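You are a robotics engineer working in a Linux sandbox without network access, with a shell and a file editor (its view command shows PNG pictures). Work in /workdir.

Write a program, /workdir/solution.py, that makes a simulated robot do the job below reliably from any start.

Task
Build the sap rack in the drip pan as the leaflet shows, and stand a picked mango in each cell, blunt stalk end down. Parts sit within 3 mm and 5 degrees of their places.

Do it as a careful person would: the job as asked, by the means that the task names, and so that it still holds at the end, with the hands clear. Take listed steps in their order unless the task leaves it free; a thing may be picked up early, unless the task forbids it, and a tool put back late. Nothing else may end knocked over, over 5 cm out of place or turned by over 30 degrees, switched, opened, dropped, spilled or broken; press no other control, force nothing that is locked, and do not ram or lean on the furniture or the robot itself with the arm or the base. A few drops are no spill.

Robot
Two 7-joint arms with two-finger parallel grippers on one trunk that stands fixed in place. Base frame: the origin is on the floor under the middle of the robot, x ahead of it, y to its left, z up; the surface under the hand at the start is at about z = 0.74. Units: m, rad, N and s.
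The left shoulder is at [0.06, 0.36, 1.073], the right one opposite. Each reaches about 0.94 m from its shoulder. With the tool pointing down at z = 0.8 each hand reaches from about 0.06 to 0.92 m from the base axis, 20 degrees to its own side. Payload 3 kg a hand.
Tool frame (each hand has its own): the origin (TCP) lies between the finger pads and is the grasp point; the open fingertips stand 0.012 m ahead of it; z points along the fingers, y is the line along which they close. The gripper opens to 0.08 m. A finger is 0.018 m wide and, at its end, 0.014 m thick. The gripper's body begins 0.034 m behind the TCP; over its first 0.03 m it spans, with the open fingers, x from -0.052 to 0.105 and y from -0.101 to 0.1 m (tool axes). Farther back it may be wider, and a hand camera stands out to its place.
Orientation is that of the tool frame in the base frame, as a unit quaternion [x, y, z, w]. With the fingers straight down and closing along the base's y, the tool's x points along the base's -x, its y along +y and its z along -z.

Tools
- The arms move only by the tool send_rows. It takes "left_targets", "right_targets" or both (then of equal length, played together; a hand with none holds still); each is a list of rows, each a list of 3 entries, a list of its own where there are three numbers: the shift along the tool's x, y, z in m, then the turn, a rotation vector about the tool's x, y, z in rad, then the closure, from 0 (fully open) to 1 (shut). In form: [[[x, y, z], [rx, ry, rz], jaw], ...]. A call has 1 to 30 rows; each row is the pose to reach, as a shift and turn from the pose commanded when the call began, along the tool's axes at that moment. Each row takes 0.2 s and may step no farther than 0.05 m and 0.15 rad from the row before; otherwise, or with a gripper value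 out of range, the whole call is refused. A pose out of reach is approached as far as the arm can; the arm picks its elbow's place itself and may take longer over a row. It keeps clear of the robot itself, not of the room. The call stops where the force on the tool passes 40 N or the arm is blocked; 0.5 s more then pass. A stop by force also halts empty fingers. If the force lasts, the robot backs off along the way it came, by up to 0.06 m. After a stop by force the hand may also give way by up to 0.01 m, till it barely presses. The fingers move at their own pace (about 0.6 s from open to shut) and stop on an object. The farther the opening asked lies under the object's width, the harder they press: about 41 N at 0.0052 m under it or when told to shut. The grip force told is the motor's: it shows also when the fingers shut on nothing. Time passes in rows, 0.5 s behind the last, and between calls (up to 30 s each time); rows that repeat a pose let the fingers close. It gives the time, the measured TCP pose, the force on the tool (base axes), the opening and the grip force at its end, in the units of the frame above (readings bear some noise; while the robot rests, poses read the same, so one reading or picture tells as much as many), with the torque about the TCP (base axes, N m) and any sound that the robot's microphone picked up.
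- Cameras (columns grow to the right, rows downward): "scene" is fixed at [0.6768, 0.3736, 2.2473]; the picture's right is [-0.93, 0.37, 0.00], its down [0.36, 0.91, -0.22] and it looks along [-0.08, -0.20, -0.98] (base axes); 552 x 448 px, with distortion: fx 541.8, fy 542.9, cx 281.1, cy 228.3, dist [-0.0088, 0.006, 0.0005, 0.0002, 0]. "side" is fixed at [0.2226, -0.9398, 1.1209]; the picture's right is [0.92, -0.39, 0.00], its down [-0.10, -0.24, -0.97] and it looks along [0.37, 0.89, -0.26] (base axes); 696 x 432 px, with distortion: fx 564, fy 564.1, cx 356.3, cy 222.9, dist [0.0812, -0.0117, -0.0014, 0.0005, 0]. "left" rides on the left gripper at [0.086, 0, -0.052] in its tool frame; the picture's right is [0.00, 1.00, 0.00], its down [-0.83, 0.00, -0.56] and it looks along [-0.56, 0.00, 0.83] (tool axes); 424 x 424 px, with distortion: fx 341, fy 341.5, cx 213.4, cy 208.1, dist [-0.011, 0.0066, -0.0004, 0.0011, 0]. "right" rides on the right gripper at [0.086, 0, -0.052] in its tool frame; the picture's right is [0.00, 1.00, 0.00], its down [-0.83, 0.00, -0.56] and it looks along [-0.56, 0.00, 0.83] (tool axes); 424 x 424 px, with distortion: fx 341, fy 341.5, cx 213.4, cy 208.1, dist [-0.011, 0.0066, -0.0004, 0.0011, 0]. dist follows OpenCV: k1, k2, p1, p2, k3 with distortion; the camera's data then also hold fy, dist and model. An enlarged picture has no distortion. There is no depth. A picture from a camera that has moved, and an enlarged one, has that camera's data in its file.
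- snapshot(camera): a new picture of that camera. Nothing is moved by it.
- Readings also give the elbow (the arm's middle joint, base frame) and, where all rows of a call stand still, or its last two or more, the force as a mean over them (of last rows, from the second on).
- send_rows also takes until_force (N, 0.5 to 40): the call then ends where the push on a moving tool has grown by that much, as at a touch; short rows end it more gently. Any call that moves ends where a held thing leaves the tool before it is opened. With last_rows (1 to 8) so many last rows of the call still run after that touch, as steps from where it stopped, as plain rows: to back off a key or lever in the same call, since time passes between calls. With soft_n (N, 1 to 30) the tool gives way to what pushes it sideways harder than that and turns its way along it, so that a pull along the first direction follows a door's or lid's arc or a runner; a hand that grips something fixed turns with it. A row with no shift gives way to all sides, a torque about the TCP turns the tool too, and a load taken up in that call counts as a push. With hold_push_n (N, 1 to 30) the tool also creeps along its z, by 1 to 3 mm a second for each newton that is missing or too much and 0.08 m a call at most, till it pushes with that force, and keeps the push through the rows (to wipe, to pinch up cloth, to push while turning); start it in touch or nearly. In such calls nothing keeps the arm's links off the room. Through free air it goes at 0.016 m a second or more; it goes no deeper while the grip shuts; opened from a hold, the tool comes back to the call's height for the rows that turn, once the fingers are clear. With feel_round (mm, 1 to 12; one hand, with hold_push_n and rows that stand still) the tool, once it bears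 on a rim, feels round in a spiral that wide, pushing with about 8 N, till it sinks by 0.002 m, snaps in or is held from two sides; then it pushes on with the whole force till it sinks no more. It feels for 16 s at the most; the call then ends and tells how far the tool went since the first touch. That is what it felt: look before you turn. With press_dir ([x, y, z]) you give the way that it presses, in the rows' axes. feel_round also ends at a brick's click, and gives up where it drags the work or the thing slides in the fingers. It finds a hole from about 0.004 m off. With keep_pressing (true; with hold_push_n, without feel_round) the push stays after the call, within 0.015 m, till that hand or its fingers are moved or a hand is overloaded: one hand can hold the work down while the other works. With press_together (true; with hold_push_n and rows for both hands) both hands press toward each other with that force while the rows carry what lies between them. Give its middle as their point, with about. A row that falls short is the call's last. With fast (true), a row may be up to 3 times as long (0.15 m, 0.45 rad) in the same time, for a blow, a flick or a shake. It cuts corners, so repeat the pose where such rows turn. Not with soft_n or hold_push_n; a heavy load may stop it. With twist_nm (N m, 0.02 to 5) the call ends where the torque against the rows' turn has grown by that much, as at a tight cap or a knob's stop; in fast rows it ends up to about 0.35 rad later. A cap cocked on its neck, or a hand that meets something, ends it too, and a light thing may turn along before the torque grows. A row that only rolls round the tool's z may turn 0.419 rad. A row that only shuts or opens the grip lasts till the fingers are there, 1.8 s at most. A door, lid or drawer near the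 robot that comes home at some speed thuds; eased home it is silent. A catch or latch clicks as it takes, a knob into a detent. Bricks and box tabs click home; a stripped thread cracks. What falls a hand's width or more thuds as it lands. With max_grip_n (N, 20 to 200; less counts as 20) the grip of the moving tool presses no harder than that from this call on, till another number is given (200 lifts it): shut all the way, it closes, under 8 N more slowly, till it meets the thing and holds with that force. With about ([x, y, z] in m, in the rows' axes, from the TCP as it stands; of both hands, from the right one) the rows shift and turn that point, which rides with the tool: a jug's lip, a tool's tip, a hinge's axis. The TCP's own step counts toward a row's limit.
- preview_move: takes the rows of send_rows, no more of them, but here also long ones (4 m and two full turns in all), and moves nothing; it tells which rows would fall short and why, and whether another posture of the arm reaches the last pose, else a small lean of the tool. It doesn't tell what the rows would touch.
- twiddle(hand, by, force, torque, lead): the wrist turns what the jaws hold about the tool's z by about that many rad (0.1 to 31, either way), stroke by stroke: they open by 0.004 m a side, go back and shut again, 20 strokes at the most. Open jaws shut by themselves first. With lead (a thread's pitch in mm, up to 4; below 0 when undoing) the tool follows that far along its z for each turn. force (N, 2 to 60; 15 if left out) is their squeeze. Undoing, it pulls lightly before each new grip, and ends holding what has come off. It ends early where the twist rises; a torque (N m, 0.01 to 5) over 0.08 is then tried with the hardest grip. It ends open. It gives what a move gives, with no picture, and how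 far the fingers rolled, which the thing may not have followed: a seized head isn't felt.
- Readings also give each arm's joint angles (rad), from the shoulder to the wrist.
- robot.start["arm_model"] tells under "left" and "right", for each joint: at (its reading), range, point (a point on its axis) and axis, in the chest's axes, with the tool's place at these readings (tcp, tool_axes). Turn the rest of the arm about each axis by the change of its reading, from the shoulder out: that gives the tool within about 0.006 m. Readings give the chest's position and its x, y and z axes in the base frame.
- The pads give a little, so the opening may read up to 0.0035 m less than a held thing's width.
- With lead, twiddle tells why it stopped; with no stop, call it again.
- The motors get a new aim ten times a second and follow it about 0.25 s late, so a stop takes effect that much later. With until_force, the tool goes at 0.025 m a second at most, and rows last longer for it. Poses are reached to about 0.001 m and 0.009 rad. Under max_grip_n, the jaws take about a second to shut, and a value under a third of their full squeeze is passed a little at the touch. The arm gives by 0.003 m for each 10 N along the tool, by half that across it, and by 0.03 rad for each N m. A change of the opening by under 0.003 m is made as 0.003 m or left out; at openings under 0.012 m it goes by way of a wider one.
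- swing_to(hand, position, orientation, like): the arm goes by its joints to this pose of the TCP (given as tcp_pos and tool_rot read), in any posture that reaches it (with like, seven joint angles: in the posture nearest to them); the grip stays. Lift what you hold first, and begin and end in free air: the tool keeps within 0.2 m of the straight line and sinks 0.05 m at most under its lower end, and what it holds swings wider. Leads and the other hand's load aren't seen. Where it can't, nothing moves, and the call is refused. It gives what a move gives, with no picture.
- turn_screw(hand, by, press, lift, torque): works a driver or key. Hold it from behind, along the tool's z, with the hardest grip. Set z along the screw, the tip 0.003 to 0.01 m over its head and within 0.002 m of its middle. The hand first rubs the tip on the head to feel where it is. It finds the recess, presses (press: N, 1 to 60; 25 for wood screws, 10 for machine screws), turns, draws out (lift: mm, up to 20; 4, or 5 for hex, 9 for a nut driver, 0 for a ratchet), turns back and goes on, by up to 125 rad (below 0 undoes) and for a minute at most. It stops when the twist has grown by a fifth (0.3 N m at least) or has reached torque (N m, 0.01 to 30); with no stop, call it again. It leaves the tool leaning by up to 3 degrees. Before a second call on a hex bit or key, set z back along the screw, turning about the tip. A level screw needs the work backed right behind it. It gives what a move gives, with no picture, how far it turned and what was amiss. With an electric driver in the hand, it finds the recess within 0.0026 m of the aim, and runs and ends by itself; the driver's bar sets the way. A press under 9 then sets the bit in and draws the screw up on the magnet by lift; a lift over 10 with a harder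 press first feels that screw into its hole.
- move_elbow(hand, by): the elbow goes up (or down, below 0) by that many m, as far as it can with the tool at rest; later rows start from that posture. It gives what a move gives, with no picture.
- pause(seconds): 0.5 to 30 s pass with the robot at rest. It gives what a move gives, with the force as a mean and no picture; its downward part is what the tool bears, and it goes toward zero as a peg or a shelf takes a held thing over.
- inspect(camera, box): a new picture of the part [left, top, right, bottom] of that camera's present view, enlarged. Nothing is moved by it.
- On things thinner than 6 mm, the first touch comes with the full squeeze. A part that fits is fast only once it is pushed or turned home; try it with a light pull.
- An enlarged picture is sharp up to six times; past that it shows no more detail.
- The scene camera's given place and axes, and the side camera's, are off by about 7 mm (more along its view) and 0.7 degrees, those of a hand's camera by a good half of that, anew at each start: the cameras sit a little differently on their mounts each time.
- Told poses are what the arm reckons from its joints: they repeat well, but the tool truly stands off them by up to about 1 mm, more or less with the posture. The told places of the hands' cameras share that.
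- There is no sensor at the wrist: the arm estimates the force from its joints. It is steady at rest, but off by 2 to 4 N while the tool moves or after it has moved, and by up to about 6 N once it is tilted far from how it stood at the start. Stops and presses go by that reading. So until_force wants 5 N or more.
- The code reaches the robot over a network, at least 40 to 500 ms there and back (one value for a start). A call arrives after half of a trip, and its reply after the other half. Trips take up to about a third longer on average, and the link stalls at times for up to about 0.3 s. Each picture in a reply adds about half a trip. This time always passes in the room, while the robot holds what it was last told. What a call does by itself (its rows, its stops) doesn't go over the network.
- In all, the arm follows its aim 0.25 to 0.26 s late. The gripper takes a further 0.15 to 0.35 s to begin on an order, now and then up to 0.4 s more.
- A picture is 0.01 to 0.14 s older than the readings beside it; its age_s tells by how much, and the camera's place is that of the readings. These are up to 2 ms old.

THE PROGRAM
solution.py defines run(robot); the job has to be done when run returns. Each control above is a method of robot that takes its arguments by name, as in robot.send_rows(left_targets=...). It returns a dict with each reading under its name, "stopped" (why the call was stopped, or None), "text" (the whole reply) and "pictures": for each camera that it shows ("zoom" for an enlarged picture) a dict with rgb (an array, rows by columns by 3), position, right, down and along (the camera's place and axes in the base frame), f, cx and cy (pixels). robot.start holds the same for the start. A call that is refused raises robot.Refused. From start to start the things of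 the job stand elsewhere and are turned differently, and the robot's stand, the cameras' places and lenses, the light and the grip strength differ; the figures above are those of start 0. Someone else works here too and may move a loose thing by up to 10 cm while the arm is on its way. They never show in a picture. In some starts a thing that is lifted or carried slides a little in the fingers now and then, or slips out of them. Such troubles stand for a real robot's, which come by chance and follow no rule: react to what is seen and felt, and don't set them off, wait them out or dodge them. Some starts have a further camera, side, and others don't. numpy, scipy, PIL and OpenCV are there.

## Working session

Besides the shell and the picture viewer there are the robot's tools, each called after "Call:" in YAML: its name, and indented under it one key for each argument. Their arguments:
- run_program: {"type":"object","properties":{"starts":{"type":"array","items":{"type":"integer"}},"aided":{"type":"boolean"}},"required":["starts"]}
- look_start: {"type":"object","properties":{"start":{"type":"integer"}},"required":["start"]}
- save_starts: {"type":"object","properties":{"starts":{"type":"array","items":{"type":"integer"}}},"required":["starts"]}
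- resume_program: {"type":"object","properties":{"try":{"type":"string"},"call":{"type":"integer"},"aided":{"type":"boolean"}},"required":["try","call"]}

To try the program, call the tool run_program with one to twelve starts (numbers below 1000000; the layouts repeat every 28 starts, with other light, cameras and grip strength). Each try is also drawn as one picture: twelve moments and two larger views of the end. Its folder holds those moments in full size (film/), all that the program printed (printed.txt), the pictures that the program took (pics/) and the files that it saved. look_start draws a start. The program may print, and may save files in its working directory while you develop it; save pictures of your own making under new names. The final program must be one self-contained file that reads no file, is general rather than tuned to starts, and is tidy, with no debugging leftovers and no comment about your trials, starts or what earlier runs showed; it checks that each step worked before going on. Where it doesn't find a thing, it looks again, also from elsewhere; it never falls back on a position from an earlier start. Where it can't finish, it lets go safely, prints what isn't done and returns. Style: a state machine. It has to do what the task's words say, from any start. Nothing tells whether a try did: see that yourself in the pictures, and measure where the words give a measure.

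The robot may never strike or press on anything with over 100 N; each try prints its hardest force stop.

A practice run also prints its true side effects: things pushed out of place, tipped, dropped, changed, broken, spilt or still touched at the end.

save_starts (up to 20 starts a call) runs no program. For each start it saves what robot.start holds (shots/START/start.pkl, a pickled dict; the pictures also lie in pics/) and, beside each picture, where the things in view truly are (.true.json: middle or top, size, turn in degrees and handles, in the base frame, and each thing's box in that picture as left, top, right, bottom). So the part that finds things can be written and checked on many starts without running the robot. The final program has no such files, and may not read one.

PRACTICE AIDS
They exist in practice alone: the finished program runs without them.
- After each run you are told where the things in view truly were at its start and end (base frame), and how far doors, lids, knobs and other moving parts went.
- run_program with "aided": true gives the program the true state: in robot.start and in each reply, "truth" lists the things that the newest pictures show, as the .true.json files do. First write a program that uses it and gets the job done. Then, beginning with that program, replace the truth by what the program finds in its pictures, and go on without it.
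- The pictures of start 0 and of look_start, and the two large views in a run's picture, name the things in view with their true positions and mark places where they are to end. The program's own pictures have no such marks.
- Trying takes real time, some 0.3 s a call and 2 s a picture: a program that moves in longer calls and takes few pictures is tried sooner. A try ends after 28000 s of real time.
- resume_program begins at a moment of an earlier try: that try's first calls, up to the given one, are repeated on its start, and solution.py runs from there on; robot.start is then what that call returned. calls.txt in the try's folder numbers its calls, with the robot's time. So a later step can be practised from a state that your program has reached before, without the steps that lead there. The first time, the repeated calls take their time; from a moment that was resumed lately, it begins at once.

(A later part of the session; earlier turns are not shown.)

```bash
cd /workdir; cat src/c_vision.py; cat dev/debug.py
```

```text
# ---------------------------------------------------------------- seeing

WOOD_CHROMA = np.array([0.18, -0.21])


def chroma(rgb):
    logs = np.log(rgb + 8)
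    return logs[..., ::2] - logs[..., 1:2]


def colour_cast(pictures):
    """How far a camera's colours are off, judged by the wood that fills most of its pictures."""
    values = np.concatenate([chroma(cv2.blur(p["rgb"].astype(np.float32), (3, 3))).reshape(-1, 2)
                             for p in pictures])
    warmth = values[:, 0] - values[:, 1]
    low, high = np.percentile(warmth, (45, 85))
    return np.median(values[(warmth > low) & (warmth < high)], axis=0) - WOOD_CHROMA


def lookup(image, pixels):
    """The image's values at an array of pixel places."""
    places = pixels.reshape(len(pixels), -1, 2).astype(np.float32)
    values = cv2.remap(image, places, None, cv2.INTER_LINEAR, borderMode=cv2.BORDER_REPLICATE)
    return values.reshape(pixels.shape[:-1] + image.shape[2:])


class View:
    """A picture of a hand's camera, with a map of the likelihood of each colour."""

    def __init__(self, picture, arm):
        self.arm, self.opening = arm, arm.opening
        self.told = self.tool = arm.pose
        self.hands = [(arm.pose, finger_shape(arm.opening)[1].blocks),
                      (arm.other.pose, finger_shape(arm.other.opening)[1].blocks),
                      (arm.other.pose, HAND_BLOCKS)]
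        self.picture = picture
        self.focal = picture["f"]
        self.centre = np.array([picture["cx"], picture["cy"]]) - 0.3
        self.rgb = cv2.GaussianBlur(picture["rgb"].astype(np.float32), (0, 0), 0.8)
        self.classify()

    def classify(self):
        red, blue = np.moveaxis(chroma(self.rgb) - self.arm.cast, -1, 0)
        warm, green, light = (red - blue) / 2, -(red + blue) / 2, self.rgb.mean(axis=2)
        grey = ramp(warm, 0.15, 0.09) * ramp(warm, -0.2, -0.12) * ramp(green, 0.14, 0.08)
        maps = dict(orange=ramp(warm, 0.32, 0.44), green=ramp(green, 0.08, 0.17),
                    blue=ramp(warm, -0.1, -0.26) * ramp(green, 0.16, 0.08),
                    grey=grey, steel=grey, pale=grey * ramp(light, 50, 70), dark=grey * ramp(light, 125, 50))
        self.maps = {name: values.astype(np.float32) for name, values in maps.items()}

    def changes(self, earlier):
        """This view with only what has come since an earlier one from the same place, taken for steel."""
        pixels = np.indices(self.rgb.shape[1::-1]).T
        before = lookup(earlier.rgb, (pixels - self.centre) / self.focal * earlier.focal + earlier.centre)
        before *= np.median((self.rgb + 8) / (before + 8), axis=(0, 1))
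        change = np.linalg.norm(self.rgb - before, axis=2)
        view, noise = copy(self), 2 * np.median(change)
        view.rgb, view.maps = 0 * self.rgb, dict(steel=ramp(change - noise, 2, 26).astype(np.float32))
        return view

    @property
    def camera(self):
        return self.tool @ self.arm.mount

    def place_of(self, body):
        """The body's pose at the time of this picture."""
        return self.tool @ body.frame if body.base is self.arm else body.pose

    def project(self, points):
        """Pixels and depths."""
        local = apply(inverse(self.camera), points)
        depth = np.maximum(local[..., 2], 1e-3)
        return local[..., :2] / depth[..., None] * self.focal + self.centre, depth

    def holds(self, pixels):
        return ((pixels > 3) & (pixels < np.array(self.rgb.shape[1::-1]) - 4)).all(axis=-1)

    def screens(self, bodies):
        """The (pose, blocks) of all that can hide something in this picture."""
        found = list(self.hands)
        for body in bodies:
            found += [(self.place_of(body) @ local, shape.blocks)
                      for shape, local in body.kind.pieces if len(shape.blocks)]
        return found

    def hidden(self, points, screens):
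        covered = np.zeros(len(points), bool)
        for frame, blocks in screens:
            back = inverse(frame)
            start = apply(back, points)
            way = apply(back, self.camera[:3, 3]) - start + 1e-9
            bounds = np.stack([blocks[..., 0].min(axis=0), blocks[..., 1].max(axis=0)], axis=-1)
            near = np.flatnonzero(rays_hit(start, way, bounds[None]) & ~covered)
            covered[near] = rays_hit(start[near], way[near], blocks)
        return covered

    def edges(self, shape, frame, screens):
        """Visible samples: points, pixels, outward normals, outline flags, weights, pixels per m."""
        points, along, outward, outline = shape.facing(apply(inverse(frame), self.camera[:3, 3]))
        world = apply(frame, points)
        pixels, depth = self.project(world)
        along, outward = (self.project(apply(frame, points + 1e-4 * way))[0] - pixels
                          for way in (along, unit(outward)))
        scale = self.focal / depth
        weight = np.minimum(np.linalg.norm(along, axis=1) / (1e-4 * scale), 1)
        normal = unit(along[:, ::-1] * (1, -1))
        normal[(normal * outward).sum(axis=1) < 0] *= -1
        keep = self.holds(pixels) & (depth > 0.02) & (weight > 0.15)
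        keep[keep] = ~self.hidden(world[keep], screens)
        return [a[keep] for a in (world, pixels, normal, outline, weight, scale)]

    def match(self, shape, frame, screens, reach):
        """Look across each visible sample, about `reach` far, for an edge of the shape's colour."""
        points, pixels, normal, outline, weight, scale = self.edges(shape, frame, screens)
        if not len(points):
            return None
        spread = np.maximum(reach * scale, 1.5)
        steps = span(min(1.5 * spread.max(), 60) + 3, 1.0)
        line = pixels[:, None] + steps[:, None] * normal[:, None]
        sideways = normal[:, None, ::-1] * (1, -1)
        profile = sum(lookup(self.rgb, line + k * sideways) for k in (-1.5, 0, 1.5)) / 3
        colour = lookup(self.maps[shape.colour], line)
        if shape.colour == "steel":     # it mirrors the table at its rim, and differs only in hue
            profile = np.dstack([profile, 80 * colour])
        slope = np.linalg.norm(np.gradient(profile, axis=1), axis=2)
        inside, outside = np.roll(colour, 2, axis=1), np.roll(colour, -2, axis=1)
        evidence = np.where(outline[:, None], inside * (1 - 0.5 * outside), 0.7 * inside * outside)
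        peak = (slope >= np.roll(slope, 1, 1)) & (slope > np.roll(slope, -1, 1)) & (slope > 2)
        peak[:, :2] = peak[:, -2:] = False
        merit = peak * slope / (slope + 10) * (0.1 + evidence)
        rows = np.arange(len(points))
        best = (merit * np.exp(-0.5 * (steps / spread[:, None]) ** 2)).argmax(axis=1)
        best = np.clip(best, 1, len(steps) - 2)
        before, at, after = (slope[rows, best + k] for k in (-1, 0, 1))
        fraction = 0.5 * (before - after) / np.minimum(before - 2 * at + after, -1e-6)
        miss = steps[best] + np.clip(fraction, -0.5, 0.5)
        tolerance = np.maximum(0.5 * reach * scale, 0.6)
        good = peak[rows, best] & (evidence[rows, best] > 0.25) & (abs(miss) < 2 * tolerance)
        camera = inverse(self.camera)
        local = apply(camera, points)
        pull = np.c_[normal, -(normal * local[:, :2]).sum(axis=1) / local[:, 2]] * scale[:, None]
        return Match(points, pull @ camera[:3, :3], miss,
                     merit[rows, best] * np.sqrt(weight) / (1 + (miss / tolerance) ** 2) ** 2,
                     weight * outline * (0.2 if shape.colour == "steel" else 1), good)


def rays_hit(start, way, blocks):
    """Whether a block lies on the way from each start, leaving out its first bit."""
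    enter = (blocks[None, :, :, 0] + 0.15 * MM - start[:, None]) / way[:, None]
    leave = (blocks[None, :, :, 1] - 0.15 * MM - start[:, None]) / way[:, None]
    first, last = np.minimum(enter, leave).max(axis=2), np.maximum(enter, leave).min(axis=2)
    return (np.minimum(last, 1) > np.maximum(first, 2.2 * MM / np.linalg.norm(way, axis=1)[:, None])).any(axis=1)


@dataclass
class Match:
    points: np.ndarray
    pull: np.ndarray        # pixels across the edge for each metre that a point moves
    miss: np.ndarray        # pixels from the sample to the edge found
    weight: np.ndarray
    outline: np.ndarray     # how much of the outline each sample stands for
    confirmed: np.ndarray   # whether it lies on an edge of the right colour

    def slopes(self, frame):
        """How the samples move across their edges with a small motion in this frame."""
        pull = self.pull @ frame[:3, :3]
        return np.c_[pull, np.cross(apply(inverse(frame), self.points), pull)]


def leeway(x, y, z, roll, pitch, yaw):
    """Standard deviations of a pose along its own axes, from millimetres and degrees."""
    return np.array([x * MM, y * MM, z * MM, roll * DEG, pitch * DEG, yaw * DEG])


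ON_TABLE = leeway(10, 10, 0.4, 0.1, 0.1, 5)
ARM_ERROR = leeway(0.2, 0.2, 0.2, 0.04, 0.04, 0.06)
OTHER_ARM_ERROR = leeway(1, 1, 1, 0.15, 0.15, 0.15)
MOUNT_ERROR = leeway(4, 4, 8, 0.5, 0.5, 0.5)
COARSE = (4, 3, 2, 1.2, 0.8, 0.6)
ROUGH = (9, 6) + COARSE
FINE = (1.5, 1, 0.7, 0.5)


def fit(free, views, scene, reaches=COARSE, calibrate=False):
    """Move the bodies in `free` (body: leeway) so that their edges lie on those in the views.

    With `calibrate`, the camera's mount is fitted too, with the fingers as a further target.
    Gives for each body the share of its visible outline that was confirmed, along its worst free axis.
    """
    bodies, arm = list(free), views[0].arm
    stations = [next(i for i, other in enumerate(views) if gap(other.told, view.told)[0] < MM)
                for view in views]
    sigma = np.concatenate([*free.values(), *[ARM_ERROR if view.arm is arm else OTHER_ARM_ERROR for view in views],
                            MOUNT_ERROR if calibrate else np.full(6, 1e-9)])
    state = np.zeros(len(sigma))
    for view in views:
        view.tool = view.told
    start, mount = [body.frame for body in bodies], arm.mount
    scene = list(scene) + [b for body in bodies for b in [body] + body.riders if b not in scene]
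    for reach in reaches:
        normal, gradient = np.diag(sigma ** -2), -state / sigma ** 2
        seen, confirmed = np.zeros((2, len(bodies), 3))

        def add(match, *terms):
            slopes = np.zeros((len(match.miss), len(state)))
            for block, frame, sign in terms:
                slopes[:, 6 * block:6 * block + 6] = sign * match.slopes(frame)
            weighted = slopes.T * match.weight
            normal[:] += weighted @ slopes
            gradient[:] += weighted @ match.miss

        for view, station in zip(views, stations):
            screens, tool = view.screens(scene), view.tool
            lens = (len(bodies) + len(views), view.camera, -1)
            for i, body in enumerate(bodies):
                place = view.place_of(body)
                terms = [(i, place, 1), lens]
                if body.base is not view.arm:
                    terms.append((len(bodies) + station, tool, -1))
                for shape, local in body.pieces(without=bodies):
                    match = view.match(shape, place @ local, screens, reach * MM)
                    if match:
                        add(match, *terms)
                        telling = match.outline[:, None] * unit(match.pull @ place[:3, :3]) ** 2
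                        seen[i] += telling.sum(axis=0)
                        confirmed[i] += telling[match.confirmed].sum(axis=0)
            match = calibrate and view.match(finger_shape(view.opening)[0], tool, [], reach * MM / 3)
            if match:
                match.weight *= 0.2
                add(match, lens)
        state += np.linalg.solve(normal, gradient)
        blocks = state.reshape(-1, 6)
        for body, frame, step in zip(bodies, start, blocks):
            body.frame = frame @ from_vector(step)
        for view, station in zip(views, stations):
            view.tool = view.told @ from_vector(blocks[len(bodies) + station])
        arm.mount = mount @ from_vector(blocks[-1])
    overall = confirmed.sum(axis=1) / np.maximum(seen.sum(axis=1), 15)
    by_axis = np.where(sigma.reshape(-1, 6)[:len(bodies), :3] >= MM, (confirmed + 5) / (seen + 5), 1)
    return dict(zip(bodies, np.minimum(overall, by_axis.min(axis=1))))


def find_mount(views):
    """A first measure of how a camera sits on its hand, from the fingers in its views."""
    arm, results = views[0].arm, []
    for offset in grid((-3, 3), (-3, 3), (-7, 0, 7)):
        arm.mount = arm.MOUNT @ shift(*offset * MM)
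        fit({}, views, [], ROUGH, calibrate=True)
        matches = [view.match(finger_shape(view.opening)[0], view.tool, [], 0.3 * MM) for view in views]
        results.append((sum(match.confirmed.sum() for match in matches if match), arm.mount))
    arm.mount = max(results, key=lambda result: result[0])[1]


def search(body, places, views, scene):
    """Put the body where its colours stand out most, and give that contrast, from 0 to 1.

    `places` are frames, shifts for each of them (both in the base frame) and the blur to look with.
    """
    frames, shifts, blur = places
    others = [other for other in scene if other is not body and other.base is not body]
    scores = np.zeros((len(frames), len(shifts)))
    counts = np.zeros(len(frames))
    for view in views:
        screens, softened = view.screens(others), {}
        for i, frame in enumerate(frames):
            own = [(frame @ local, shape.blocks) for shape, local in body.pieces() if len(shape.blocks)]
            for shape, local in body.pieces():
                points, _, normal, outline, weight, scale = view.edges(shape, frame @ local, screens + own)
                chosen = np.flatnonzero(outline)
                if not len(chosen):
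                    continue
                stride = len(chosen) // 50 + 1
                chosen = chosen[::stride]
                if shape.colour not in softened:
                    width = max(0.5 * blur * np.median(scale), 0.5)
                    softened[shape.colour] = cv2.GaussianBlur(view.maps[shape.colour], (0, 0), width)
                colour = softened[shape.colour]
                pixels = view.project(points[chosen] + shifts[:, None])[0]
                across = normal[chosen] * np.maximum(blur * scale[chosen], 1.5)[:, None]
                contrast = (lookup(colour, pixels - across) - lookup(colour, pixels + across))
                scores[i] += stride * (contrast * view.holds(pixels)) @ weight[chosen]
                counts[i] += stride * weight[chosen].sum()
    scores /= np.maximum(counts, 0.7 * counts.max() + 1)[:, None]
    i, j = np.unravel_index(scores.argmax(), scores.shape)
    body.pose = shift(*shifts[j]) @ frames[i]
    return scores[i, j]


def nearby(body, distance, angle, step):
    """Frames, shifts and blur to search for the body slid over the table and turned about the vertical."""
    place = body.pose
    radius = np.linalg.norm(body.corners[:, :2] - place[:2, 3], axis=1).max()
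    frames = [spun(place, a) for a in span(angle, 1.5 * step / min(radius, 0.2))]
    return frames, grid(span(distance, step), span(distance, step), [0]), max(0.8 * step, 1.5 * MM)


def slid(body, pivot, along, up, angle):
    """The same for the body slid and turned between two faces, which lie across the pivot's y."""
    step = min(3 * DEG, 4 * MM / np.linalg.norm(body.kind.corners, axis=1).max())
    frames = [pivot @ turn(y=a) @ inverse(pivot) @ body.pose for a in span(angle, step)]
    return frames, grid(span(along, 2.5 * MM), [0], span(up, 2.5 * MM)) @ pivot[:3, :3].T, 2 * MM


def leaning(body):
    """The same for a mango that leans in its cell."""
    foot = shift(*body.pose[:3, 3] - 0.035 * UP)
    frames = [foot @ turn(x, y) @ inverse(foot) @ body.pose for x, y in grid(*[span(21 * DEG, 7 * DEG)] * 2)]
    return frames, grid(*[span(4 * MM, 2 * MM)] * 3), 2 * MM


def best_fit(body, freedom, frames, views, scene):
    """Fit the body starting from each of the frames and keep the best. Gives its share."""
    results = []
    for body.frame in frames:
        results.append((fit({body: freedom}, views, scene)[body], body.frame))
    share, body.frame = max(results, key=lambda result: result[0])
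    return share


def trace(body, freedom, places, views, scene):
    """Fit the body where it is thought to be; if that leaves doubt, search the other places too."""
    share = fit({body: freedom}, views, scene)[body]
    if share < 0.75:
        first = body.frame
        search(body, places, views, scene)
        share = best_fit(body, freedom, [first, body.frame], views, scene)
    return share


class TableMap:
    """The views laid flat over the table, to find things by their footprints."""
    STEP = 3 * MM
    X, Y = np.arange(0.15, 1.15, STEP), np.arange(-0.7, 0.7, STEP)

    def __init__(self, views):
        self.views = views
        self.cells = np.stack(np.meshgrid(self.X, self.Y, [0.0]), axis=-1)[:, :, 0]

    def layer(self, colour, height):
        total, count = 0, 0
        for view in self.views:
            points = self.cells + (0, 0, TABLE + height)
            pixels, depth = view.project(points)
            inside = view.holds(pixels) & (depth > 0.05)
            inside[inside] = ~view.hidden(points[inside], view.screens([]))
            total, count = total + inside * lookup(view.maps[colour], pixels), count + inside
        return (total / np.maximum(count, 1)).astype(np.float32)

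    def find(self, footprint, height, count, yaws, apart=0.04):
        """The best places (x, y, yaw) for a footprint: rectangles (colour, weight, x0, x1, y0, y1)."""
        colours = {row[0] for row in footprint}
        layers = {colour: self.layer(colour, height) for colour in colours}
        reach = np.hypot(*np.abs([row[2:] for row in footprint]).reshape(-1, 2, 2).max(axis=(0, 2)))
        x, y = np.meshgrid(*[span(reach, self.STEP / MM)] * 2)
        scores = []
        for yaw in yaws:
            u, v = x * np.cos(yaw) + y * np.sin(yaw), y * np.cos(yaw) - x * np.sin(yaw)
            kernels = dict.fromkeys(colours, 0)
            for colour, weight, x0, x1, y0, y1 in footprint:
                inside = (u > x0) & (u < x1) & (v > y0) & (v < y1)
                kernels[colour] = kernels[colour] + weight * inside / inside.sum()
            scores.append(sum(cv2.filter2D(layers[colour], -1, kernel.astype(np.float32),
                                           borderType=cv2.BORDER_CONSTANT)
                              for colour, kernel in kernels.items()))
        best, which = np.max(scores, axis=0), np.argmax(scores, axis=0)
        places = []
        while len(places) < count and best.max() > 0.15:
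            cell = np.unravel_index(best.argmax(), best.shape)
            places.append((*self.cells[cell][:2], yaws[which[cell]]))
            best[np.linalg.norm(self.cells - self.cells[cell], axis=-1) < apart] = 0
        return places


def island(colour, half_x, half_y, y=0, margin=14, weight=1.0):
    """A footprint: a patch of a colour with none of it round about."""
    share = half_x * half_y / ((half_x + margin) * (half_y + margin))
    return [(colour, weight / (1 - share), -half_x, half_x, y - half_y, y + half_y),
            (colour, -weight / (1 - share), -half_x - margin, half_x + margin,
             y - half_y - margin, y + half_y + margin)]


FOOTPRINTS = {
    PAN: (island("grey", 165, 66) + [("dark", 0.25, x - 10, x + 10, -55, 55) for x in (-138, 138)]
          + [("dark", -0.5, -110, 110, -50, 50)], 12 * MM),
    STAND: ([row for y in (0, 42, 84) for row in island("orange", 52, 8, y, weight=1 / 3)]
            + [("pale", 0.3, -52, 52, -95, -35)], 30 * MM),
    REST: ([row for y in (21, 63) for row in island("blue", 152, 8, y, weight=0.5)]
           + [("grey", 0.2, -140, 140, y - 5, y + 5) for y in (-63, -21)], 26 * MM),
    LEAFLET: ([("pale", 1, -205, 205, 0, 45), ("pale", -0.6, -210, 210, -35, 0),
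               ("pale", -0.2, -260, -215, 0, 30), ("pale", -0.2, 215, 260, 0, 30)], 0.0),
    MANGO: (island("green", 50, 23, margin=10), 25 * MM),
    ROD: (island("grey", 140, 4, margin=9), 7 * MM),
}




# ================================================================ debug hooks (never in the final build)
import pickle as _pickle, time as _time, os as _os, traceback as _tb
np.set_printoptions(precision=2, suppress=True, linewidth=200)
_D = dict(n=0, log=[], txt=[], calls=0, t0=_time.time(), truth={})
def _say(*a):
    _D['txt'].append(f"[{_D['calls']}] " + ' '.join(str(x) for x in a))
def _v(T):
    v = to_vector(T); return np.r_[v[:3] / MM, v[3:] / DEG]
def _overlay(view, bodies, scene):
    im = np.ascontiguousarray(view.picture['rgb'][..., ::-1]).copy()
    scene = list(scene) + [b for body in bodies for b in [body] + body.riders if b not in scene]
    sc = view.screens(scene)
    for body in bodies:
        for shape, local in body.pieces(without=bodies):
            fr = view.place_of(body) @ local
            e = view.edges(shape, fr, sc); m = view.match(shape, fr, sc, 0.6 * MM)
            if m is None: continue
            for p, o, g in zip(e[1], e[3], m.confirmed):
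                im[int(round(p[1])), int(round(p[0]))] = ((0, 255, 0) if g else (0, 0, 255)) if o else (255, 255, 0)
    return im
_fit = fit
def fit(free, views, scene, reaches=COARSE, calibrate=False):
    before = {b: b.frame for b in free}
    _ids = {id(b): i for i, b in enumerate(list(scene) + [b for b in free if b not in scene])}
    _D.setdefault('fits', {})[_D['n'] + 1] = dict(
        bodies=[(b.kind.name + ('*' if b.kind is GRIPPED_MANGO else ''), b.frame, getattr(b.base, 'name', None) or _ids.get(id(b.base)), b.seat) for b in list(scene) + [b for b in free if b not in scene]],
        free={_ids[id(b)]: l for b, l in free.items()}, views=[(v.call, v.told) for v in views], call=_D['calls'], reaches=reaches,
        arms={a.name: (a.mount, a.cast) for a in views[0].arm.link.arms})
    r = _fit(free, views, scene, reaches, calibrate)
    _D['n'] += 1
    for b in (free if _D.get('draw', True) or _D['job'].calibrated and len(_D['job'].room.all(PAN)) else ()):
        _say(f"fit{_D['n']} {b.kind.name} share {r[b]:.2f} moved", _v(inverse(before[b]) @ b.frame), 'at', b.pose[:3, 3] / MM, f"{heading(b.pose)/DEG:.1f}")
    if calibrate: _say('mount', views[0].arm.name, _v(inverse(Arm.MOUNT) @ views[0].arm.mount))
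    if free and _D.get('draw', True):
        _os.makedirs('dbg', exist_ok=True)
        cv2.imwrite(f"dbg/{_D['n']:03d}.png", np.hstack([_overlay(v, list(free), scene) for v in (views[:1] + views[1:][-1:])]))
    return r
_vinit = View.__init__
def _vi(self, picture, arm):
    self.call = _D['calls']; _vinit(self, picture, arm)
View.__init__ = _vi
_call = Link.call
def _logged(self, control, **k):
    _D['calls'] += 1
    try:
        r = _call(self, control, **k)
    except NoWay as e:
        _D['calls'] -= 1; _say('REFUSED', control, e); raise
    except Setback as e:
        _D['log'].append((control, k, self.readings)); _say('NOTE lost', control, *[(a.pose[:3, 3] / MM).round() for a in self.arms if a.riders], 'thud' if 'thud' in self.readings['text'] else ''); raise
    _D['log'].append((control, k, r))
    if r.get('stopped'): _say('stopped:', r['stopped'][:110])
    if 'sound' in r.get('text', '').lower() or 'heard' in r.get('text', '').lower(): _say('text:', r['text'][-200:])
    if control == 'send_rows':
        h = 'left' if 'left_targets' in k else 'right'
        if 'until_force' in k or k[h + '_targets'][-1][0] == [0, 0, 0]:
            _say(h, 'at', np.array(r[h + '_tcp_pos']) / MM, 'F', np.array(r[h + '_force']), 'w', r[h + '_gripper_width'], 'g', r[h + '_grip_force'])
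    return r
Link.call = _logged
def _wrap(name):
    f = getattr(Job, name)
    def g(self):
        _say('==', name, f"cpu {_time.process_time():.0f}s real {_time.time()-_D['t0']:.0f}s")
        _D['job'] = self
        _D['draw'] = name not in ('survey', 'take_stock')
        try: r = f(self)
        except Setback as e: _say('SETBACK', e); raise
        finally: open('debug.txt', 'w').write('\n'.join(_D['txt']) + '\n')
        if name == 'choose' and self.plan and r is not State.FINISH:
            p = self.plan; _say('plan', p.arm.name, p.body.kind.name, 'seat', p.goal.seat, f'cost {p.cost:.1f}', 'lean', round(np.degrees(np.arcsin(p.grip.frame[0, 2]))), 'x', round(p.grip.frame[0, 3] / MM), 'camx', round(p.grip.frame[0, 0], 1), 'az', round(np.degrees(np.arctan2(p.goal.frame[1, 1], p.goal.frame[0, 1]))), p.over_goal)
        if name == 'check':
            b = self.plan.body
            if b.kind is MANGO: _say('mango in pan', b.frame[:3, 3] / MM, 'axis', b.frame[:3, 0], f'lean {np.degrees(np.arccos(-b.frame[2, 0])):.0f}')
        if name in ('take_stock',):
            for b in self.room.bodies:
                _say('  ', b.kind.name, b.seat, b.pose[:3, 3] / MM, f"{heading(b.pose)/DEG:.1f}", f"up {b.pose[2,2]:.1f}")
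        return r
    setattr(Job, name, g)
for _s in State:
    if _s is not State.DONE: _wrap(_s.name.lower())
_seat_of = seat_of
def seat_of(body):
    r = _seat_of(body); m = body.kind.corners.mean(axis=0)
    f = min(body.kind.seats, key=lambda f: np.linalg.norm(apply(f, m) - apply(body.frame, m)))
    _say('SEAT' if r is not None else 'OFFSEAT', body.kind.name, r, (apply(body.frame, m) - apply(f, m)) / MM, np.degrees(np.arccos(np.minimum(1, abs((body.frame[:3, :2] * f[:3, :2]).sum(axis=0))))))
    return r
_watch = Room.watch
def _w(self, holder, point):
    r = _watch(self, holder, point)
    if not r: _say('NOWATCH')
    return r
Room.watch = _w
def run(robot):
    try: Job(robot).run()
    except Exception: _say(_tb.format_exc()); raise
    finally:
        if 'truth' in robot.start:
            _T = robot.snapshot(camera='scene')['truth']
            _p = [t for t in _T if t['name'] == 'drip pan']
            if _p:
                _P = inverse(level(*_p[0]['centre'][:2], TABLE, _p[0]['yaw'] * DEG))
                _say('TRUTH', '; '.join(f"{t['name'].split()[-1]} {np.round(apply(_P, t['centre']) / MM).astype(int)} y{(t['yaw'] - _p[0]['yaw'] + 180) % 360 - 180:.0f} t{t['tilt']} h{(t['foot_top_z'][1]-t['foot_top_z'][0])/MM:.0f}" for t in _T if t['name'].split()[-1] in ('plate', 'rod', 'rail', 'divider', 'mango')))
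        open('debug.txt', 'w').write('\n'.join(_D['txt']) + '\n')
        _pickle.dump((robot.start, _D['log']), open('log.pkl', 'wb'))
        _pickle.dump(_D.get('fits'), open('fits.pkl', 'wb'))
```

```bash
cd /workdir; grep -n "plan \|SETBACK\|== \|stopped\|NOTE" runs/028_start34/debug.txt | cut -c1-190 | sed -n 1,140p
```

```text
1:[0] == survey cpu 0s real 0s
28:[20] == calibrate cpu 16s real 82s
39:[33] == take_stock cpu 20s real 117s
92:[40] == choose cpu 25s real 146s
93:[40] plan left mango seat None cost 8.2 lean 33 x -23 camx 0.7 az 119 [ 1.02  0.62  0.08  1.69 -0.75  1.32 -0.68]
94:[40] == approach cpu 31s real 179s
99:[45] == choose cpu 32s real 183s
100:[45] plan left mango seat None cost 10.4 lean 29 x -19 camx 0.6 az 119 [ 1.02  0.68  0.07  1.57 -0.65  1.43 -0.59]
101:[45] == approach cpu 33s real 192s
107:[51] == grasp cpu 34s real 196s
111:[61] NOTE lost send_rows 
112:[61] SETBACK a thing has slipped out of the fingers
113:[61] == recover cpu 34s real 201s
116:[63] == survey cpu 34s real 203s
119:[81] == take_stock cpu 34s real 217s
174:[88] == choose cpu 39s real 228s
175:[88] plan left mango seat None cost 11.7 lean 37 x -26 camx 0.8 az 119 [ 1.03  0.57  0.09  1.79 -0.84  1.25 -1.01]
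176:[88] == approach cpu 44s real 234s
181:[93] == choose cpu 44s real 238s
182:[93] plan left mango seat None cost 12.6 lean 34 x -25 camx 0.8 az 119 [ 1.03  0.63  0.08  1.67 -0.74  1.36 -0.93]
183:[93] == approach cpu 46s real 240s
189:[99] == grasp cpu 46s real 243s
193:[109] == carry cpu 46s real 249s
196:[119] == choose cpu 46s real 258s
197:[119] plan left mango seat None cost 2.9 lean 35 x -26 camx 0.8 az 44 [ 0.77  0.31  0.15  2.25 -1.87  0.52 -1.11]
198:[119] == carry cpu 48s real 260s
201:[128] == choose cpu 48s real 268s
202:[128] SETBACK there is no way to put the mango down
203:[128] == recover cpu 49s real 269s
206:[130] == survey cpu 49s real 271s
208:[143] == take_stock cpu 49s real 286s
259:[151] == choose cpu 53s real 299s
260:[151] SETBACK there is no way to put the mango down
261:[151] == recover cpu 53s real 299s
262:[151] == survey cpu 53s real 299s
264:[162] == take_stock cpu 53s real 311s
319:[170] == choose cpu 57s real 324s
320:[170] SETBACK there is no way to put the mango down
321:[170] == recover cpu 57s real 324s
322:[170] == survey cpu 57s real 324s
324:[181] == take_stock cpu 58s real 336s
375:[189] == choose cpu 61s real 348s
376:[189] SETBACK there is no way to put the mango down
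377:[189] == recover cpu 61s real 348s
378:[189] == survey cpu 61s real 348s
380:[200] == take_stock cpu 62s real 359s
435:[208] == choose cpu 66s real 373s
436:[208] SETBACK there is no way to put the mango down
437:[208] == recover cpu 66s real 373s
438:[208] == survey cpu 66s real 373s
440:[219] == take_stock cpu 67s real 385s
491:[227] == choose cpu 71s real 401s
492:[227] SETBACK there is no way to put the mango down
493:[227] == recover cpu 71s real 401s
494:[227] == survey cpu 71s real 401s
496:[236] == take_stock cpu 71s real 412s
547:[244] == choose cpu 75s real 429s
548:[244] SETBACK there is no way to put the mango down
549:[244] == recover cpu 75s real 429s
550:[244] == survey cpu 75s real 429s
552:[255] == take_stock cpu 76s real 441s
605:[263] == choose cpu 80s real 459s
606:[263] SETBACK there is no way to put the mango down
607:[263] == recover cpu 80s real 459s
608:[263] == survey cpu 80s real 459s
610:[274] == take_stock cpu 80s real 469s
663:[282] == choose cpu 84s real 484s
664:[282] SETBACK there is no way to put the mango down
665:[282] == recover cpu 84s real 485s
666:[282] == survey cpu 84s real 485s
668:[291] == take_stock cpu 85s real 493s
719:[299] == choose cpu 89s real 509s
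720:[299] SETBACK there is no way to put the mango down
721:[299] == recover cpu 89s real 509s
722:[299] == survey cpu 89s real 509s
724:[310] == take_stock cpu 89s real 518s
775:[318] == choose cpu 93s real 542s
776:[318] SETBACK there is no way to put the mango down
777:[318] == recover cpu 93s real 543s
778:[318] == survey cpu 93s real 543s
780:[329] == take_stock cpu 93s real 552s
831:[337] == choose cpu 97s real 569s
832:[337] SETBACK there is no way to put the mango down
833:[337] == finish cpu 97s real 570s
```

```bash
cd /workdir; ls runs/028_start34 runs/028_start34/film; sed -n '/^def mango_grip/,/^@cache/p' src/e_room.py; cat dev/m16.py; cat dev/rep.py; cat dev/feas.py
```

```text
runs/028_start34:
calls.txt
dbg
debug.txt
film
film.png
fits.pkl
log.pkl
pics
printed.txt
solution.py

runs/028_start34/film:
00_0s.png
01_26s.png
02_60s.png
03_107s.png
04_136s.png
05_171s.png
06_222s.png
07_277s.png
08_346s.png
09_483s.png
10_598s.png
11_686s.png
def mango_grip(x, lean, flip, under, yaw=0, roll=0):
    frame = (shift(x * MM) @ turn(z=5 * DEG) @ turn(x=under) @ turn(z=yaw * DEG) @ turn(x=roll * DEG)
             @ shift(z=0.3 * abs(roll) * MM) @ turn(y=-lean * DEG) @ POINT_DOWN @ turn(z=flip))
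    skin = apply(inverse(frame), MANGO.pieces[0][0].points)
    between = skin[(abs(skin[:, ::2] - (0, MM)) < (9 * MM, 8 * MM)).all(axis=1), 1]
    return Grip(frame @ shift(y=(between.min() + between.max()) / 2), np.ptp(between), 12 * MM,
                abs(yaw) / 8 + abs(roll) / 6)


@cache
import sys; sys.path.insert(0,'/workdir/dev')
from rep import *
import lib,time
job,free,views,B=refit('027_start6',64)
room=job.room; m=list(free)[0]; print(m.pose[:3,3],heading(m.pose)/DEG)
ways=list(product((-28,-16,0,14),(-38,-20,0,20,38,55),(0,np.pi),(0,np.pi),(0,-12,12,-24,24,-33,33),(0,-10,10,-18,18,-26,26)))
G=[mango_grip(*w) for w in ways]; slabs=room.slabs(without=m)
for arm in job.arms:
    t=time.time(); c,p=room.rate(arm,[m.pose@g.frame for g in G],[g.width+g.play for g in G],slabs); print(arm.name,np.isfinite(c).sum(),time.time()-t)
    for i in np.argsort(c+[g.cost for g in G])[:14]:
        if np.isfinite(c[i]):
            tool=m.pose@G[i].frame; q=arm.chain.solve(tool[None])[0][0]; hb=hand_balls(G[i].width+G[i].play,arm.side)
            print(np.round(ways[i]),f'{c[i]:.1f} +{G[i].cost:.1f} w{G[i].width/MM:.0f} elbow {q[3]:.2f} q1 {q[1]:.2f}', f'room {distances(apply(tool,hb[:,:3]),hb[:,3],slabs)/MM:.1f}', f'table {distances(apply(tool,hb[:,:3]),hb[:,3],[])/MM:.1f}')
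# offline: rebuild Views from a run's log
import sys; sys.path.insert(0,'/workdir/dev')
from lib import *
import pickle
from mont import mont
np.set_printoptions(precision=2,suppress=True,linewidth=200)
def v6(T):
    v=to_vector(T); return np.r_[v[:3]/MM,v[3:]/DEG]
class R: pass
def load(run):
    st,log=pickle.load(open(f'runs/{run}/log.pkl','rb'))
    r=R(); r.start=st; job=Job(r); link=job.arms[0].link; arms={a.name:a for a in job.arms}; views={}
    for i,(c,k,rep) in enumerate(log,1):
        if 'left_tcp_pos' in rep: link.readings=rep
        if c=='inspect' and k['camera'] in arms: views[i]=View(next(iter(rep['pictures'].values())),arms[k['camera']])
    return job,views,log
class Replay:
    """A robot that gives the logged replies in order."""
    class Refused(Exception): pass
    def __init__(s,run):
        s.start,s.log=pickle.load(open(f'runs/{run}/log.pkl','rb')); s.i=0
    def __getattr__(s,name):
        def f(**k):
            while s.log[s.i][0]!=name and name=='inspect':
                s.i+=1
            if s.log[s.i][0]!=name: return next(r for c,_,r in s.log[s.i::-1] if 'left_tcp_pos' in r and c!='inspect')
            s.i+=1; return s.log[s.i-1][2]
        return f
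def overlay(view,bodies,scene=(),fingers=False,scale=2):
    im=cv2.resize(np.ascontiguousarray(view.picture['rgb'][...,::-1]),None,fx=scale,fy=scale,interpolation=cv2.INTER_CUBIC)
    scene=list(scene)+[b for body in bodies for b in [body]+body.riders if b not in scene]
    sc=view.screens(scene)
    items=[(sh,view.place_of(b)@l,sc) for b in bodies for sh,l in b.pieces(without=bodies)]
    if fingers: items.append((finger_shape(view.opening)[0],view.tool,[]))
    for shape,fr,sc in items:
        e=view.edges(shape,fr,sc); m=view.match(shape,fr,sc,0.6*MM)
        if m is None: continue
        for p,o,g in zip(e[1],e[3],m.confirmed):
            cv2.circle(im,tuple(int(round(x)) for x in (p+0.5)*scale-0.5),1 if scale>1 else 0,((0,255,0) if g else (0,0,255)) if o else (255,255,0),-1)
    return im

KINDS={k.name:k for k in (PLATE,ROD,RAIL,DIVIDER,MANGO,PAN,STAND,REST,LEAFLET)}; KINDS['mango*']=GRIPPED_MANGO
_cache={}
def refit(run,n):
    """job, free, views, scene as they were before fit number n of a run."""
    if run not in _cache:
        _cache.clear(); _cache[run]=pickle.load(open(f'runs/{run}/log.pkl','rb')),pickle.load(open(f'runs/{run}/fits.pkl','rb'))
    (st,log),fits=_cache[run]; F=fits[n]
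    r=R(); r.start=st; job=Job(r); link=job.arms[0].link; arms={a.name:a for a in job.arms}
    for a in job.arms: a.mount,a.cast=F['arms'][a.name]
    def at(i):
        link.readings=next((rep for c,k,rep in log[i-1::-1] if 'left_tcp_pos' in rep),st)
    def view(i):
        at(i); v=View(next(iter(log[i-1][2]['pictures'].values())),arms[log[i-1][1]['camera']]); at(F['call']); return v
    views=[]
    for i,told in F['views']:
        v=view(i); v.told=v.tool=told; views.append(v)
    B=[Body(KINDS[k],f) for k,f,_,_ in F['bodies']]
    for b,(_,_,base,seat) in zip(B,F['bodies']):
        b.seat=seat
        if base is not None: b.base=arms[base] if isinstance(base,str) else B[base]; b.base.riders.append(b)
    job.room.bodies=B; job.view=view; job.log=log
    return job,{B[i]:l for i,l in F['free'].items()},views,B
# offline planning feasibility from truth
from lib import *
import pickle,json,sys,time
np.set_printoptions(precision=2,suppress=True,linewidth=200)
class R: pass
def world(s):
    r=R(); r.start=pickle.load(open(f'shots/{s}/start.pkl','rb')); job=Job(r)
    th={}
    for cam in('scene','side','left','right'):
        try:
            for t in json.load(open(f'shots/{s}/pics/000_{cam}.true.json'))['things']: th[(t['name'],tuple(t['centre']))]=t
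        except FileNotFoundError: pass
    T=list(th.values()); g=lambda n:[t for t in T if t['name']==n]
    t=g('drip pan')[0]; B=job.room.bodies
    B.append(Body(PAN,level(*t['centre'][:2],TABLE,t['yaw']*DEG)))
    for kind,n,first in((STAND,'plate stand','end plate'),(REST,'rail rest','bearer rod')):
        p=g(first)[0]; yaw=p['yaw']*DEG
        if g(n): t=g(n)[0]
        else:
            ps=g(first)+g('cell divider' if kind is STAND else 'side rail'); t=dict(centre=np.mean([q['centre'] for q in ps],0))
        F=level(*t['centre'][:2],TABLE,yaw)
        if apply(inverse(F),p['centre'])[1]>0: F=F@HALF_TURN
        b=Body(kind,F); b.riders=[Body(k,f,b) for k,f in STORES[kind]]; B+= [b]+b.riders
    for t in g('picked mango'): B.append(Body(MANGO,lying_mango(*t['centre'][:2],t['yaw']*DEG,False)))
    return job,r
if __name__=='__main__':
  for s in map(int,sys.argv[1:]):
    job,r=world(s); out=[]; t0=time.time()
    far=max(b.pose[0,3] for b in job.room.bodies if abs(b.pose[1,3])<0.2)
    job.room.bodies.append(Body(LEAFLET,level(max(far+0.053,0.82),0.03,TABLE,-np.pi/2)))
    job.doubtful=[b for k in LEAFLET_ORDER for b in job.room.loose(k)]
    for _ in range(20):
        try: st=job.choose()
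        except Setback as e: out.append(str(e)); break
        if st is not State.APPROACH: break
        p=job.plan; tool=p.goal.pose@p.grip.frame
        out.append(f"{p.body.kind.name.split()[-1][:3]}{str(p.goal.seat)[0]}{p.arm.name[0]}:{p.cost:.0f}")
        p.body.rebase(p.goal.base); p.body.frame=p.goal.frame; p.body.seat=p.goal.seat; job.doubtful=[b for b in job.doubtful if b is not p.body]
    print(s,f'{time.time()-t0:.0f}s',' '.join(out),flush=True)
```

```bash
cd /workdir; sed -n '93,113p;174,206p;831,860p' runs/028_start34/debug.txt | cut -c1-220
```

```text
[40] plan left mango seat None cost 8.2 lean 33 x -23 camx 0.7 az 119 [ 1.02  0.62  0.08  1.69 -0.75  1.32 -0.68]
[40] == approach cpu 31s real 179s
[41] left at [ 567.3    2.5 1039.6] F [-0.9  0.1 -1.8] w 0.0659 g 0.0
[44] fit81 mango share 1.00 moved [ 1.55  3.64 -0.28  0.01 -0.22 -8.15] at [884.34  61.8  763.43] -94.9
[44] fit82 mango share 1.00 moved [-0.03 -0.01 -0.11  0.01 -0.17  0.02] at [884.34  61.81 763.32] -94.8
[45] left at [872.6  85.4 890.8] F [-1.2 -0.5 -2.2] w 0.0659 g 0.1
[45] == choose cpu 32s real 183s
[45] plan left mango seat None cost 10.4 lean 29 x -19 camx 0.6 az 119 [ 1.02  0.68  0.07  1.57 -0.65  1.43 -0.59]
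[45] == approach cpu 33s real 192s
[46] left at [872.6  85.4 890.7] F [-0.3 -0.3 -2. ] w 0.076 g 0.0
[49] fit83 mango share 1.00 moved [-0.21 -0.39  0.05  0.01 -0.17  0.02] at [883.97  62.06 763.33] -94.8
[49] fit84 mango share 1.00 moved [-0.03  0.    0.05  0.01 -0.16  0.03] at [883.98  62.09 763.37] -94.8
[51] fit85 mango share 0.99 moved [-0.48 -0.01  0.09  0.01 -0.26  0.32] at [884.    62.58 763.41] -94.5
[51] fit86 mango share 0.99 moved [-0.09  0.01  0.06  0.01 -0.26  0.06] at [884.02  62.67 763.46] -94.4
[51] == grasp cpu 34s real 196s
[55] left at [877.   82.1 760. ] F [-1.8 -1.2 -1.1] w 0.076 g 0.0
[59] left at [876.9  83.3 760.8] F [ 0.  -0.7 -2.1] w 0.0572 g 0.5
[60] left at [876.8  83.3 760.8] F [-0.2 -0.6 -1.4] w 0.0518 g 0.0
[61] NOTE lost send_rows 
[61] SETBACK a thing has slipped out of the fingers
[61] == recover cpu 34s real 201s
[88] == choose cpu 39s real 228s
[88] plan left mango seat None cost 11.7 lean 37 x -26 camx 0.8 az 119 [ 1.03  0.57  0.09  1.79 -0.84  1.25 -1.01]
[88] == approach cpu 44s real 234s
[89] left at [ 568.2    2.  1039.9] F [-1.  -0.6 -1.3] w 0.0608 g 0.1
[92] fit123 mango share 0.90 moved [ 0.14  3.16 -0.26  0.02 -0.25 -3.2 ] at [890.25  55.94 763.17] -76.7
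[92] fit124 mango share 0.89 moved [-0.03 -0.   -0.06  0.01 -0.17 -0.  ] at [890.24  55.96 763.11] -76.7
[93] left at [878.6  80.9 892.7] F [-1.1 -0.9 -2. ] w 0.0608 g 0.1
[93] == choose cpu 44s real 238s
[93] plan left mango seat None cost 12.6 lean 34 x -25 camx 0.8 az 119 [ 1.03  0.63  0.08  1.67 -0.74  1.36 -0.93]
[93] == approach cpu 46s real 240s
[94] left at [878.6  80.9 892.7] F [-1.1 -0.9 -2.2] w 0.0641 g 0.1
[97] fit125 mango share 0.94 moved [ 0.25 -0.42 -0.12  0.01 -0.21 -0.02] at [889.89  55.61 763.02] -76.7
[97] fit126 mango share 0.94 moved [-0.03 -0.    0.    0.01 -0.15  0.  ] at [889.89  55.63 763.02] -76.7
[99] fit127 mango share 0.84 moved [ 0.33 -0.08  0.49  0.   -0.01  0.04] at [889.87  55.36 763.54] -76.7
[99] fit128 mango share 0.85 moved [-0.03  0.01  0.17  0.01 -0.11  0.01] at [889.87  55.41 763.71] -76.7
[99] == grasp cpu 46s real 243s
[103] left at [880.6  79.3 763.3] F [-0.9 -0.9 -1.7] w 0.0641 g 0.0
[107] left at [881.   79.  762.9] F [-0.2 -0.8 -3.3] w 0.0475 g 14.8
[108] left at [879.9  79.1 788. ] F [ 0.2 -0.4 -5.6] w 0.0475 g 15.4
[109] == carry cpu 46s real 249s
[115] right at [ 300.3 -579.9 1180. ] F [3.  0.1 0.4] w 0.0799 g 0.1
[119] fit129 mango share 0.91 moved [ 0.68  1.01 -2.23 -5.53  1.69 -0.31] at [ 456.25 -104.61  890.25] 28.7
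[119] == choose cpu 46s real 258s
[119] plan left mango seat None cost 2.9 lean 35 x -26 camx 0.8 az 44 [ 0.77  0.31  0.15  2.25 -1.87  0.52 -1.11]
[119] == carry cpu 48s real 260s
[124] right at [ 300.1 -580.1 1180. ] F [ 0.8 -1.7  1.6] w 0.0799 g 0.1
[128] fit130 mango share 0.89 moved [ 0.09  0.16 -0.16 -7.37  0.89  0.09] at [ 455.8  -106.81  893.78] -45.9
[128] == choose cpu 48s real 268s
[128] SETBACK there is no way to put the mango down
[128] == recover cpu 49s real 269s
[129] right at [ 448.5 -350.2  979.7] F [1.2 0.1 1.5] w 0.0799 g 0.1
[130] left at [434.3 -92.2 979.9] F [-0.8 -0.9 -4.5] w 0.0472 g 14.9
[130] == survey cpu 49s real 271s
[337] == choose cpu 97s real 569s
[337] SETBACK there is no way to put the mango down
[337] == finish cpu 97s real 570s
[338] left at [ 299.9  580.1 1031. ] F [-1.9  0.2 -1.8] w 0.0468 g 12.7
[339] left at [299.7 580.4 882.1] F [-1.1  0.  -1.6] w 0.0468 g 13.0
[340] left at [299.5 579.7 822. ] F [-0.6 -1.5 -1.8] w 0.0468 g 12.6
[341] text: 9, -0.2711, 1.3402]
left joints allow a turn about the tool's z of: [2.793, -2.793]
chest position: [0.0001, -0.0003, 1.073]
chest axes: [[1.0, 0.0, 0.0], [0.0, 1.0, 0.0], [0.0, 0.0, 1.0]]
heard: thud
[341] left at [299.6 579.8 821.9] F [-0.9 -1.5  0. ] w 0.0569 g 0.1
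[342] left at [300.  579.4 951.8] F [-1.5 -0.8 -2.4] w 0.0569 g 0.0
[344] TRUTH plate [-152  274   55] y-156 t0 h95; plate [-170  313   55] y-156 t0 h95; divider [-99 160  26] y-156 t0 h36; divider [-117  198   26] y-156 t0 h36; divider [-135  236   26] y-156 t0 h36; rod [  51 -362   21]
```

View /workdir/runs/028_start34/film.png

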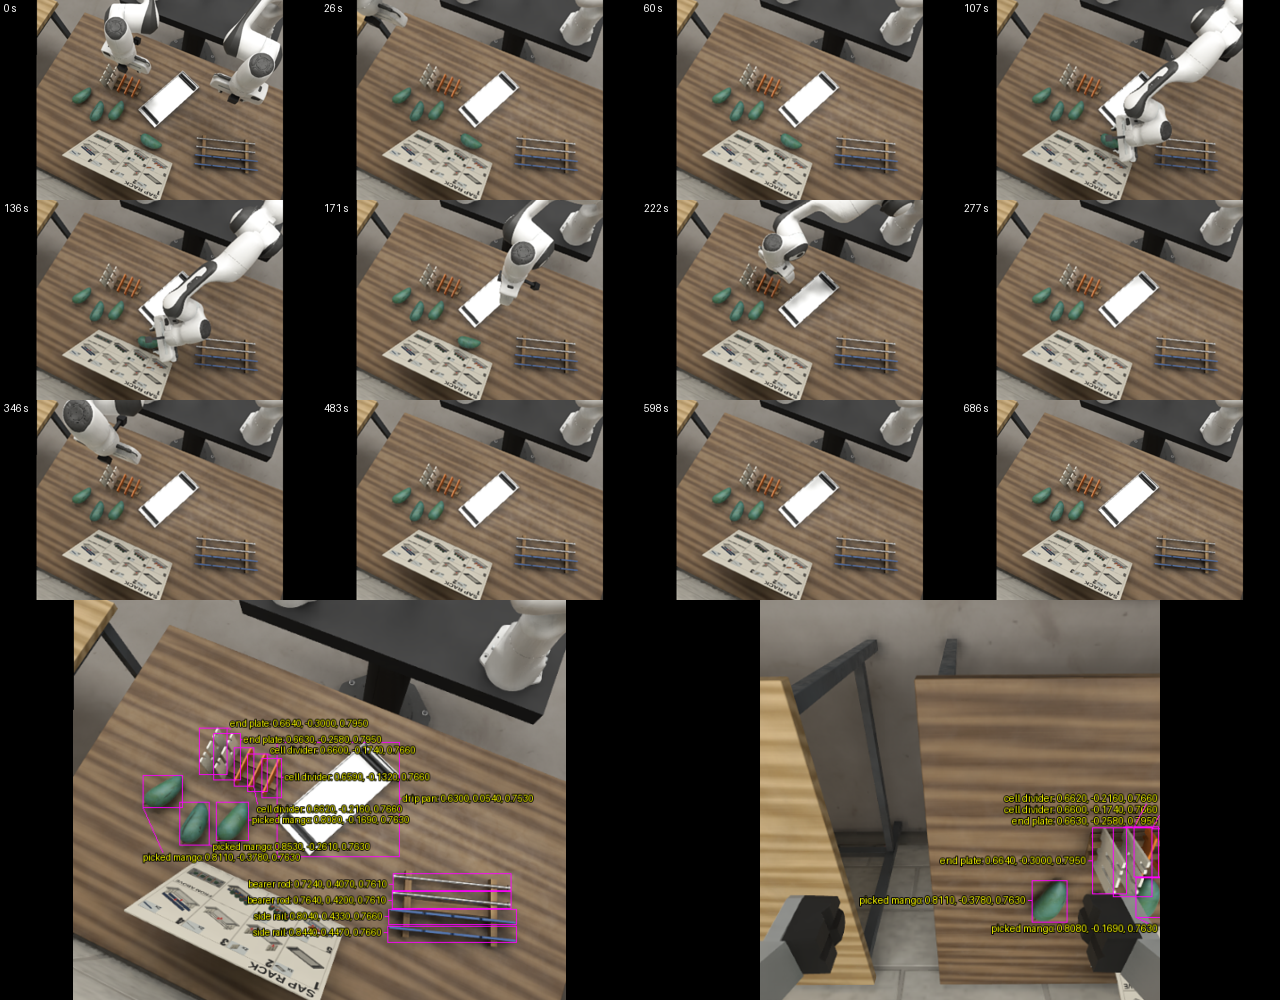

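```bash
cd /workdir; grep -n "plan " runs/028_start29/debug.txt | cut -c1-170 | sed -n 9,16p; n=$(grep -n "plan right mango seat 2" runs/028_start29/debug.txt | head -1 | cut -d: -f1); sed -n "$n,$((n+26))p" runs/028_start29/debug.txt | cut -c1-200
```

```text
316:[364] plan right cell divider seat 1 cost 0.3 lean 0 x 0 camx -1.0 az 0 [ 0.42  0.33  0.09  1.92 -0.04  0.89  0.66]
343:[401] plan right cell divider seat 2 cost 0.4 lean 0 x 0 camx -1.0 az 0 [ 0.51  0.45  0.09  1.73 -0.05  0.96  0.75]
370:[438] plan right mango seat 3 cost 4.7 lean 5 x -19 camx -1.0 az 180 [ 0.84  0.44 -0.02  2.01 -2.    1.13 -0.71]
400:[479] plan right mango seat 2 cost 4.2 lean 26 x -15 camx 0.9 az -45 [ 0.08  0.61  0.24  1.61  0.91  1.48 -2.32]
407:[485] plan right mango seat 2 cost 4.2 lean 26 x -15 camx 0.9 az -45 [ 0.08  0.61  0.24  1.61  0.91  1.48 -2.32]
414:[489] plan right mango seat 2 cost 4.2 lean 26 x -15 camx 0.9 az -45 [ 0.08  0.61  0.24  1.61  0.91  1.48 -2.32]
421:[493] plan right mango seat 2 cost 4.2 lean 26 x -15 camx 0.9 az -45 [ 0.08  0.61  0.24  1.61  0.91  1.48 -2.32]
428:[498] plan right mango seat 2 cost 4.3 lean 26 x -15 camx 0.9 az -45 [ 0.08  0.61  0.24  1.61  0.91  1.48 -2.32]
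[479] plan right mango seat 2 cost 4.2 lean 26 x -15 camx 0.9 az -45 [ 0.08  0.61  0.24  1.61  0.91  1.48 -2.32]
[479] == approach cpu 70s real 601s
[480] right at [ 542.5  -82.9 1015.7] F [-0.6  1.3 -1.1] w 0.0653 g 0.0
[484] fit193 mango share 1.00 moved [ 0.39 -0.55 -0.13 -0.   -0.17  0.54] at [ 690.54 -481.3   763.36] -13.7
[484] fit194 mango share 1.00 moved [-0.05 -0.01 -0.05 -0.   -0.1   0.  ] at [ 690.49 -481.3   763.31] -13.7
[485] right at [ 676.3 -476.3  892. ] F [-0.1  0.9 -1. ] w 0.0653 g 0.0
[485] == choose cpu 70s real 605s
[485] plan right mango seat 2 cost 4.2 lean 26 x -15 camx 0.9 az -45 [ 0.08  0.61  0.24  1.61  0.91  1.48 -2.32]
[485] == approach cpu 73s real 610s
[486] right at [ 676.3 -476.3  892. ] F [ 0.2  0.7 -0.9] w 0.0653 g 0.0
[488] fit195 mango share 1.00 moved [-0.03  0.09  0.1  -0.01  0.   -0.01] at [ 690.47 -481.2   763.4 ] -13.7
[488] fit196 mango share 1.00 moved [ 0.02  0.01  0.06 -0.01 -0.02  0.01] at [ 690.48 -481.19  763.46] -13.7
[489] right at [ 676.6 -477.1  892.2] F [ 0.7  1.3 -1.4] w 0.0653 g 0.1
[489] == choose cpu 73s real 613s
[489] plan right mango seat 2 cost 4.2 lean 26 x -15 camx 0.9 az -45 [ 0.08  0.61  0.24  1.61  0.91  1.48 -2.32]
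[489] == approach cpu 76s real 620s
[490] right at [ 676.6 -477.   892.2] F [ 0.6  1.3 -1.5] w 0.0653 g 0.2
[492] fit197 mango share 1.00 moved [ 0.04 -0.25 -0.15 -0.   -0.18  0.16] at [ 690.48 -481.45  763.31] -13.5
[492] fit198 mango share 1.00 moved [-0.05 -0.01 -0.04 -0.   -0.09  0.  ] at [ 690.44 -481.45  763.26] -13.5
[493] right at [ 675.6 -477.9  890.8] F [0.5 1.3 0. ] w 0.0653 g 0.1
[493] == choose cpu 76s real 623s
[493] plan right mango seat 2 cost 4.2 lean 26 x -15 camx 0.9 az -45 [ 0.08  0.61  0.24  1.61  0.91  1.48 -2.32]
[493] == approach cpu 79s real 628s
[494] right at [ 675.6 -477.9  890.7] F [0.5 1.2 0.1] w 0.0653 g 0.0
[497] fit199 mango share 1.00 moved [-0.77  0.59 -0.28 -0.   -0.2   0.13] at [ 689.87 -480.7   762.9 ] -13.4
[497] fit200 mango share 1.00 moved [-0.11 -0.02 -0.14 -0.01 -0.11 -0.01] at [ 689.78 -480.7   762.74] -13.4
[498] right at [ 675.7 -477.2  891.3] F [ 1.3 -1.7 -1.7] w 0.0653 g 0.0
```

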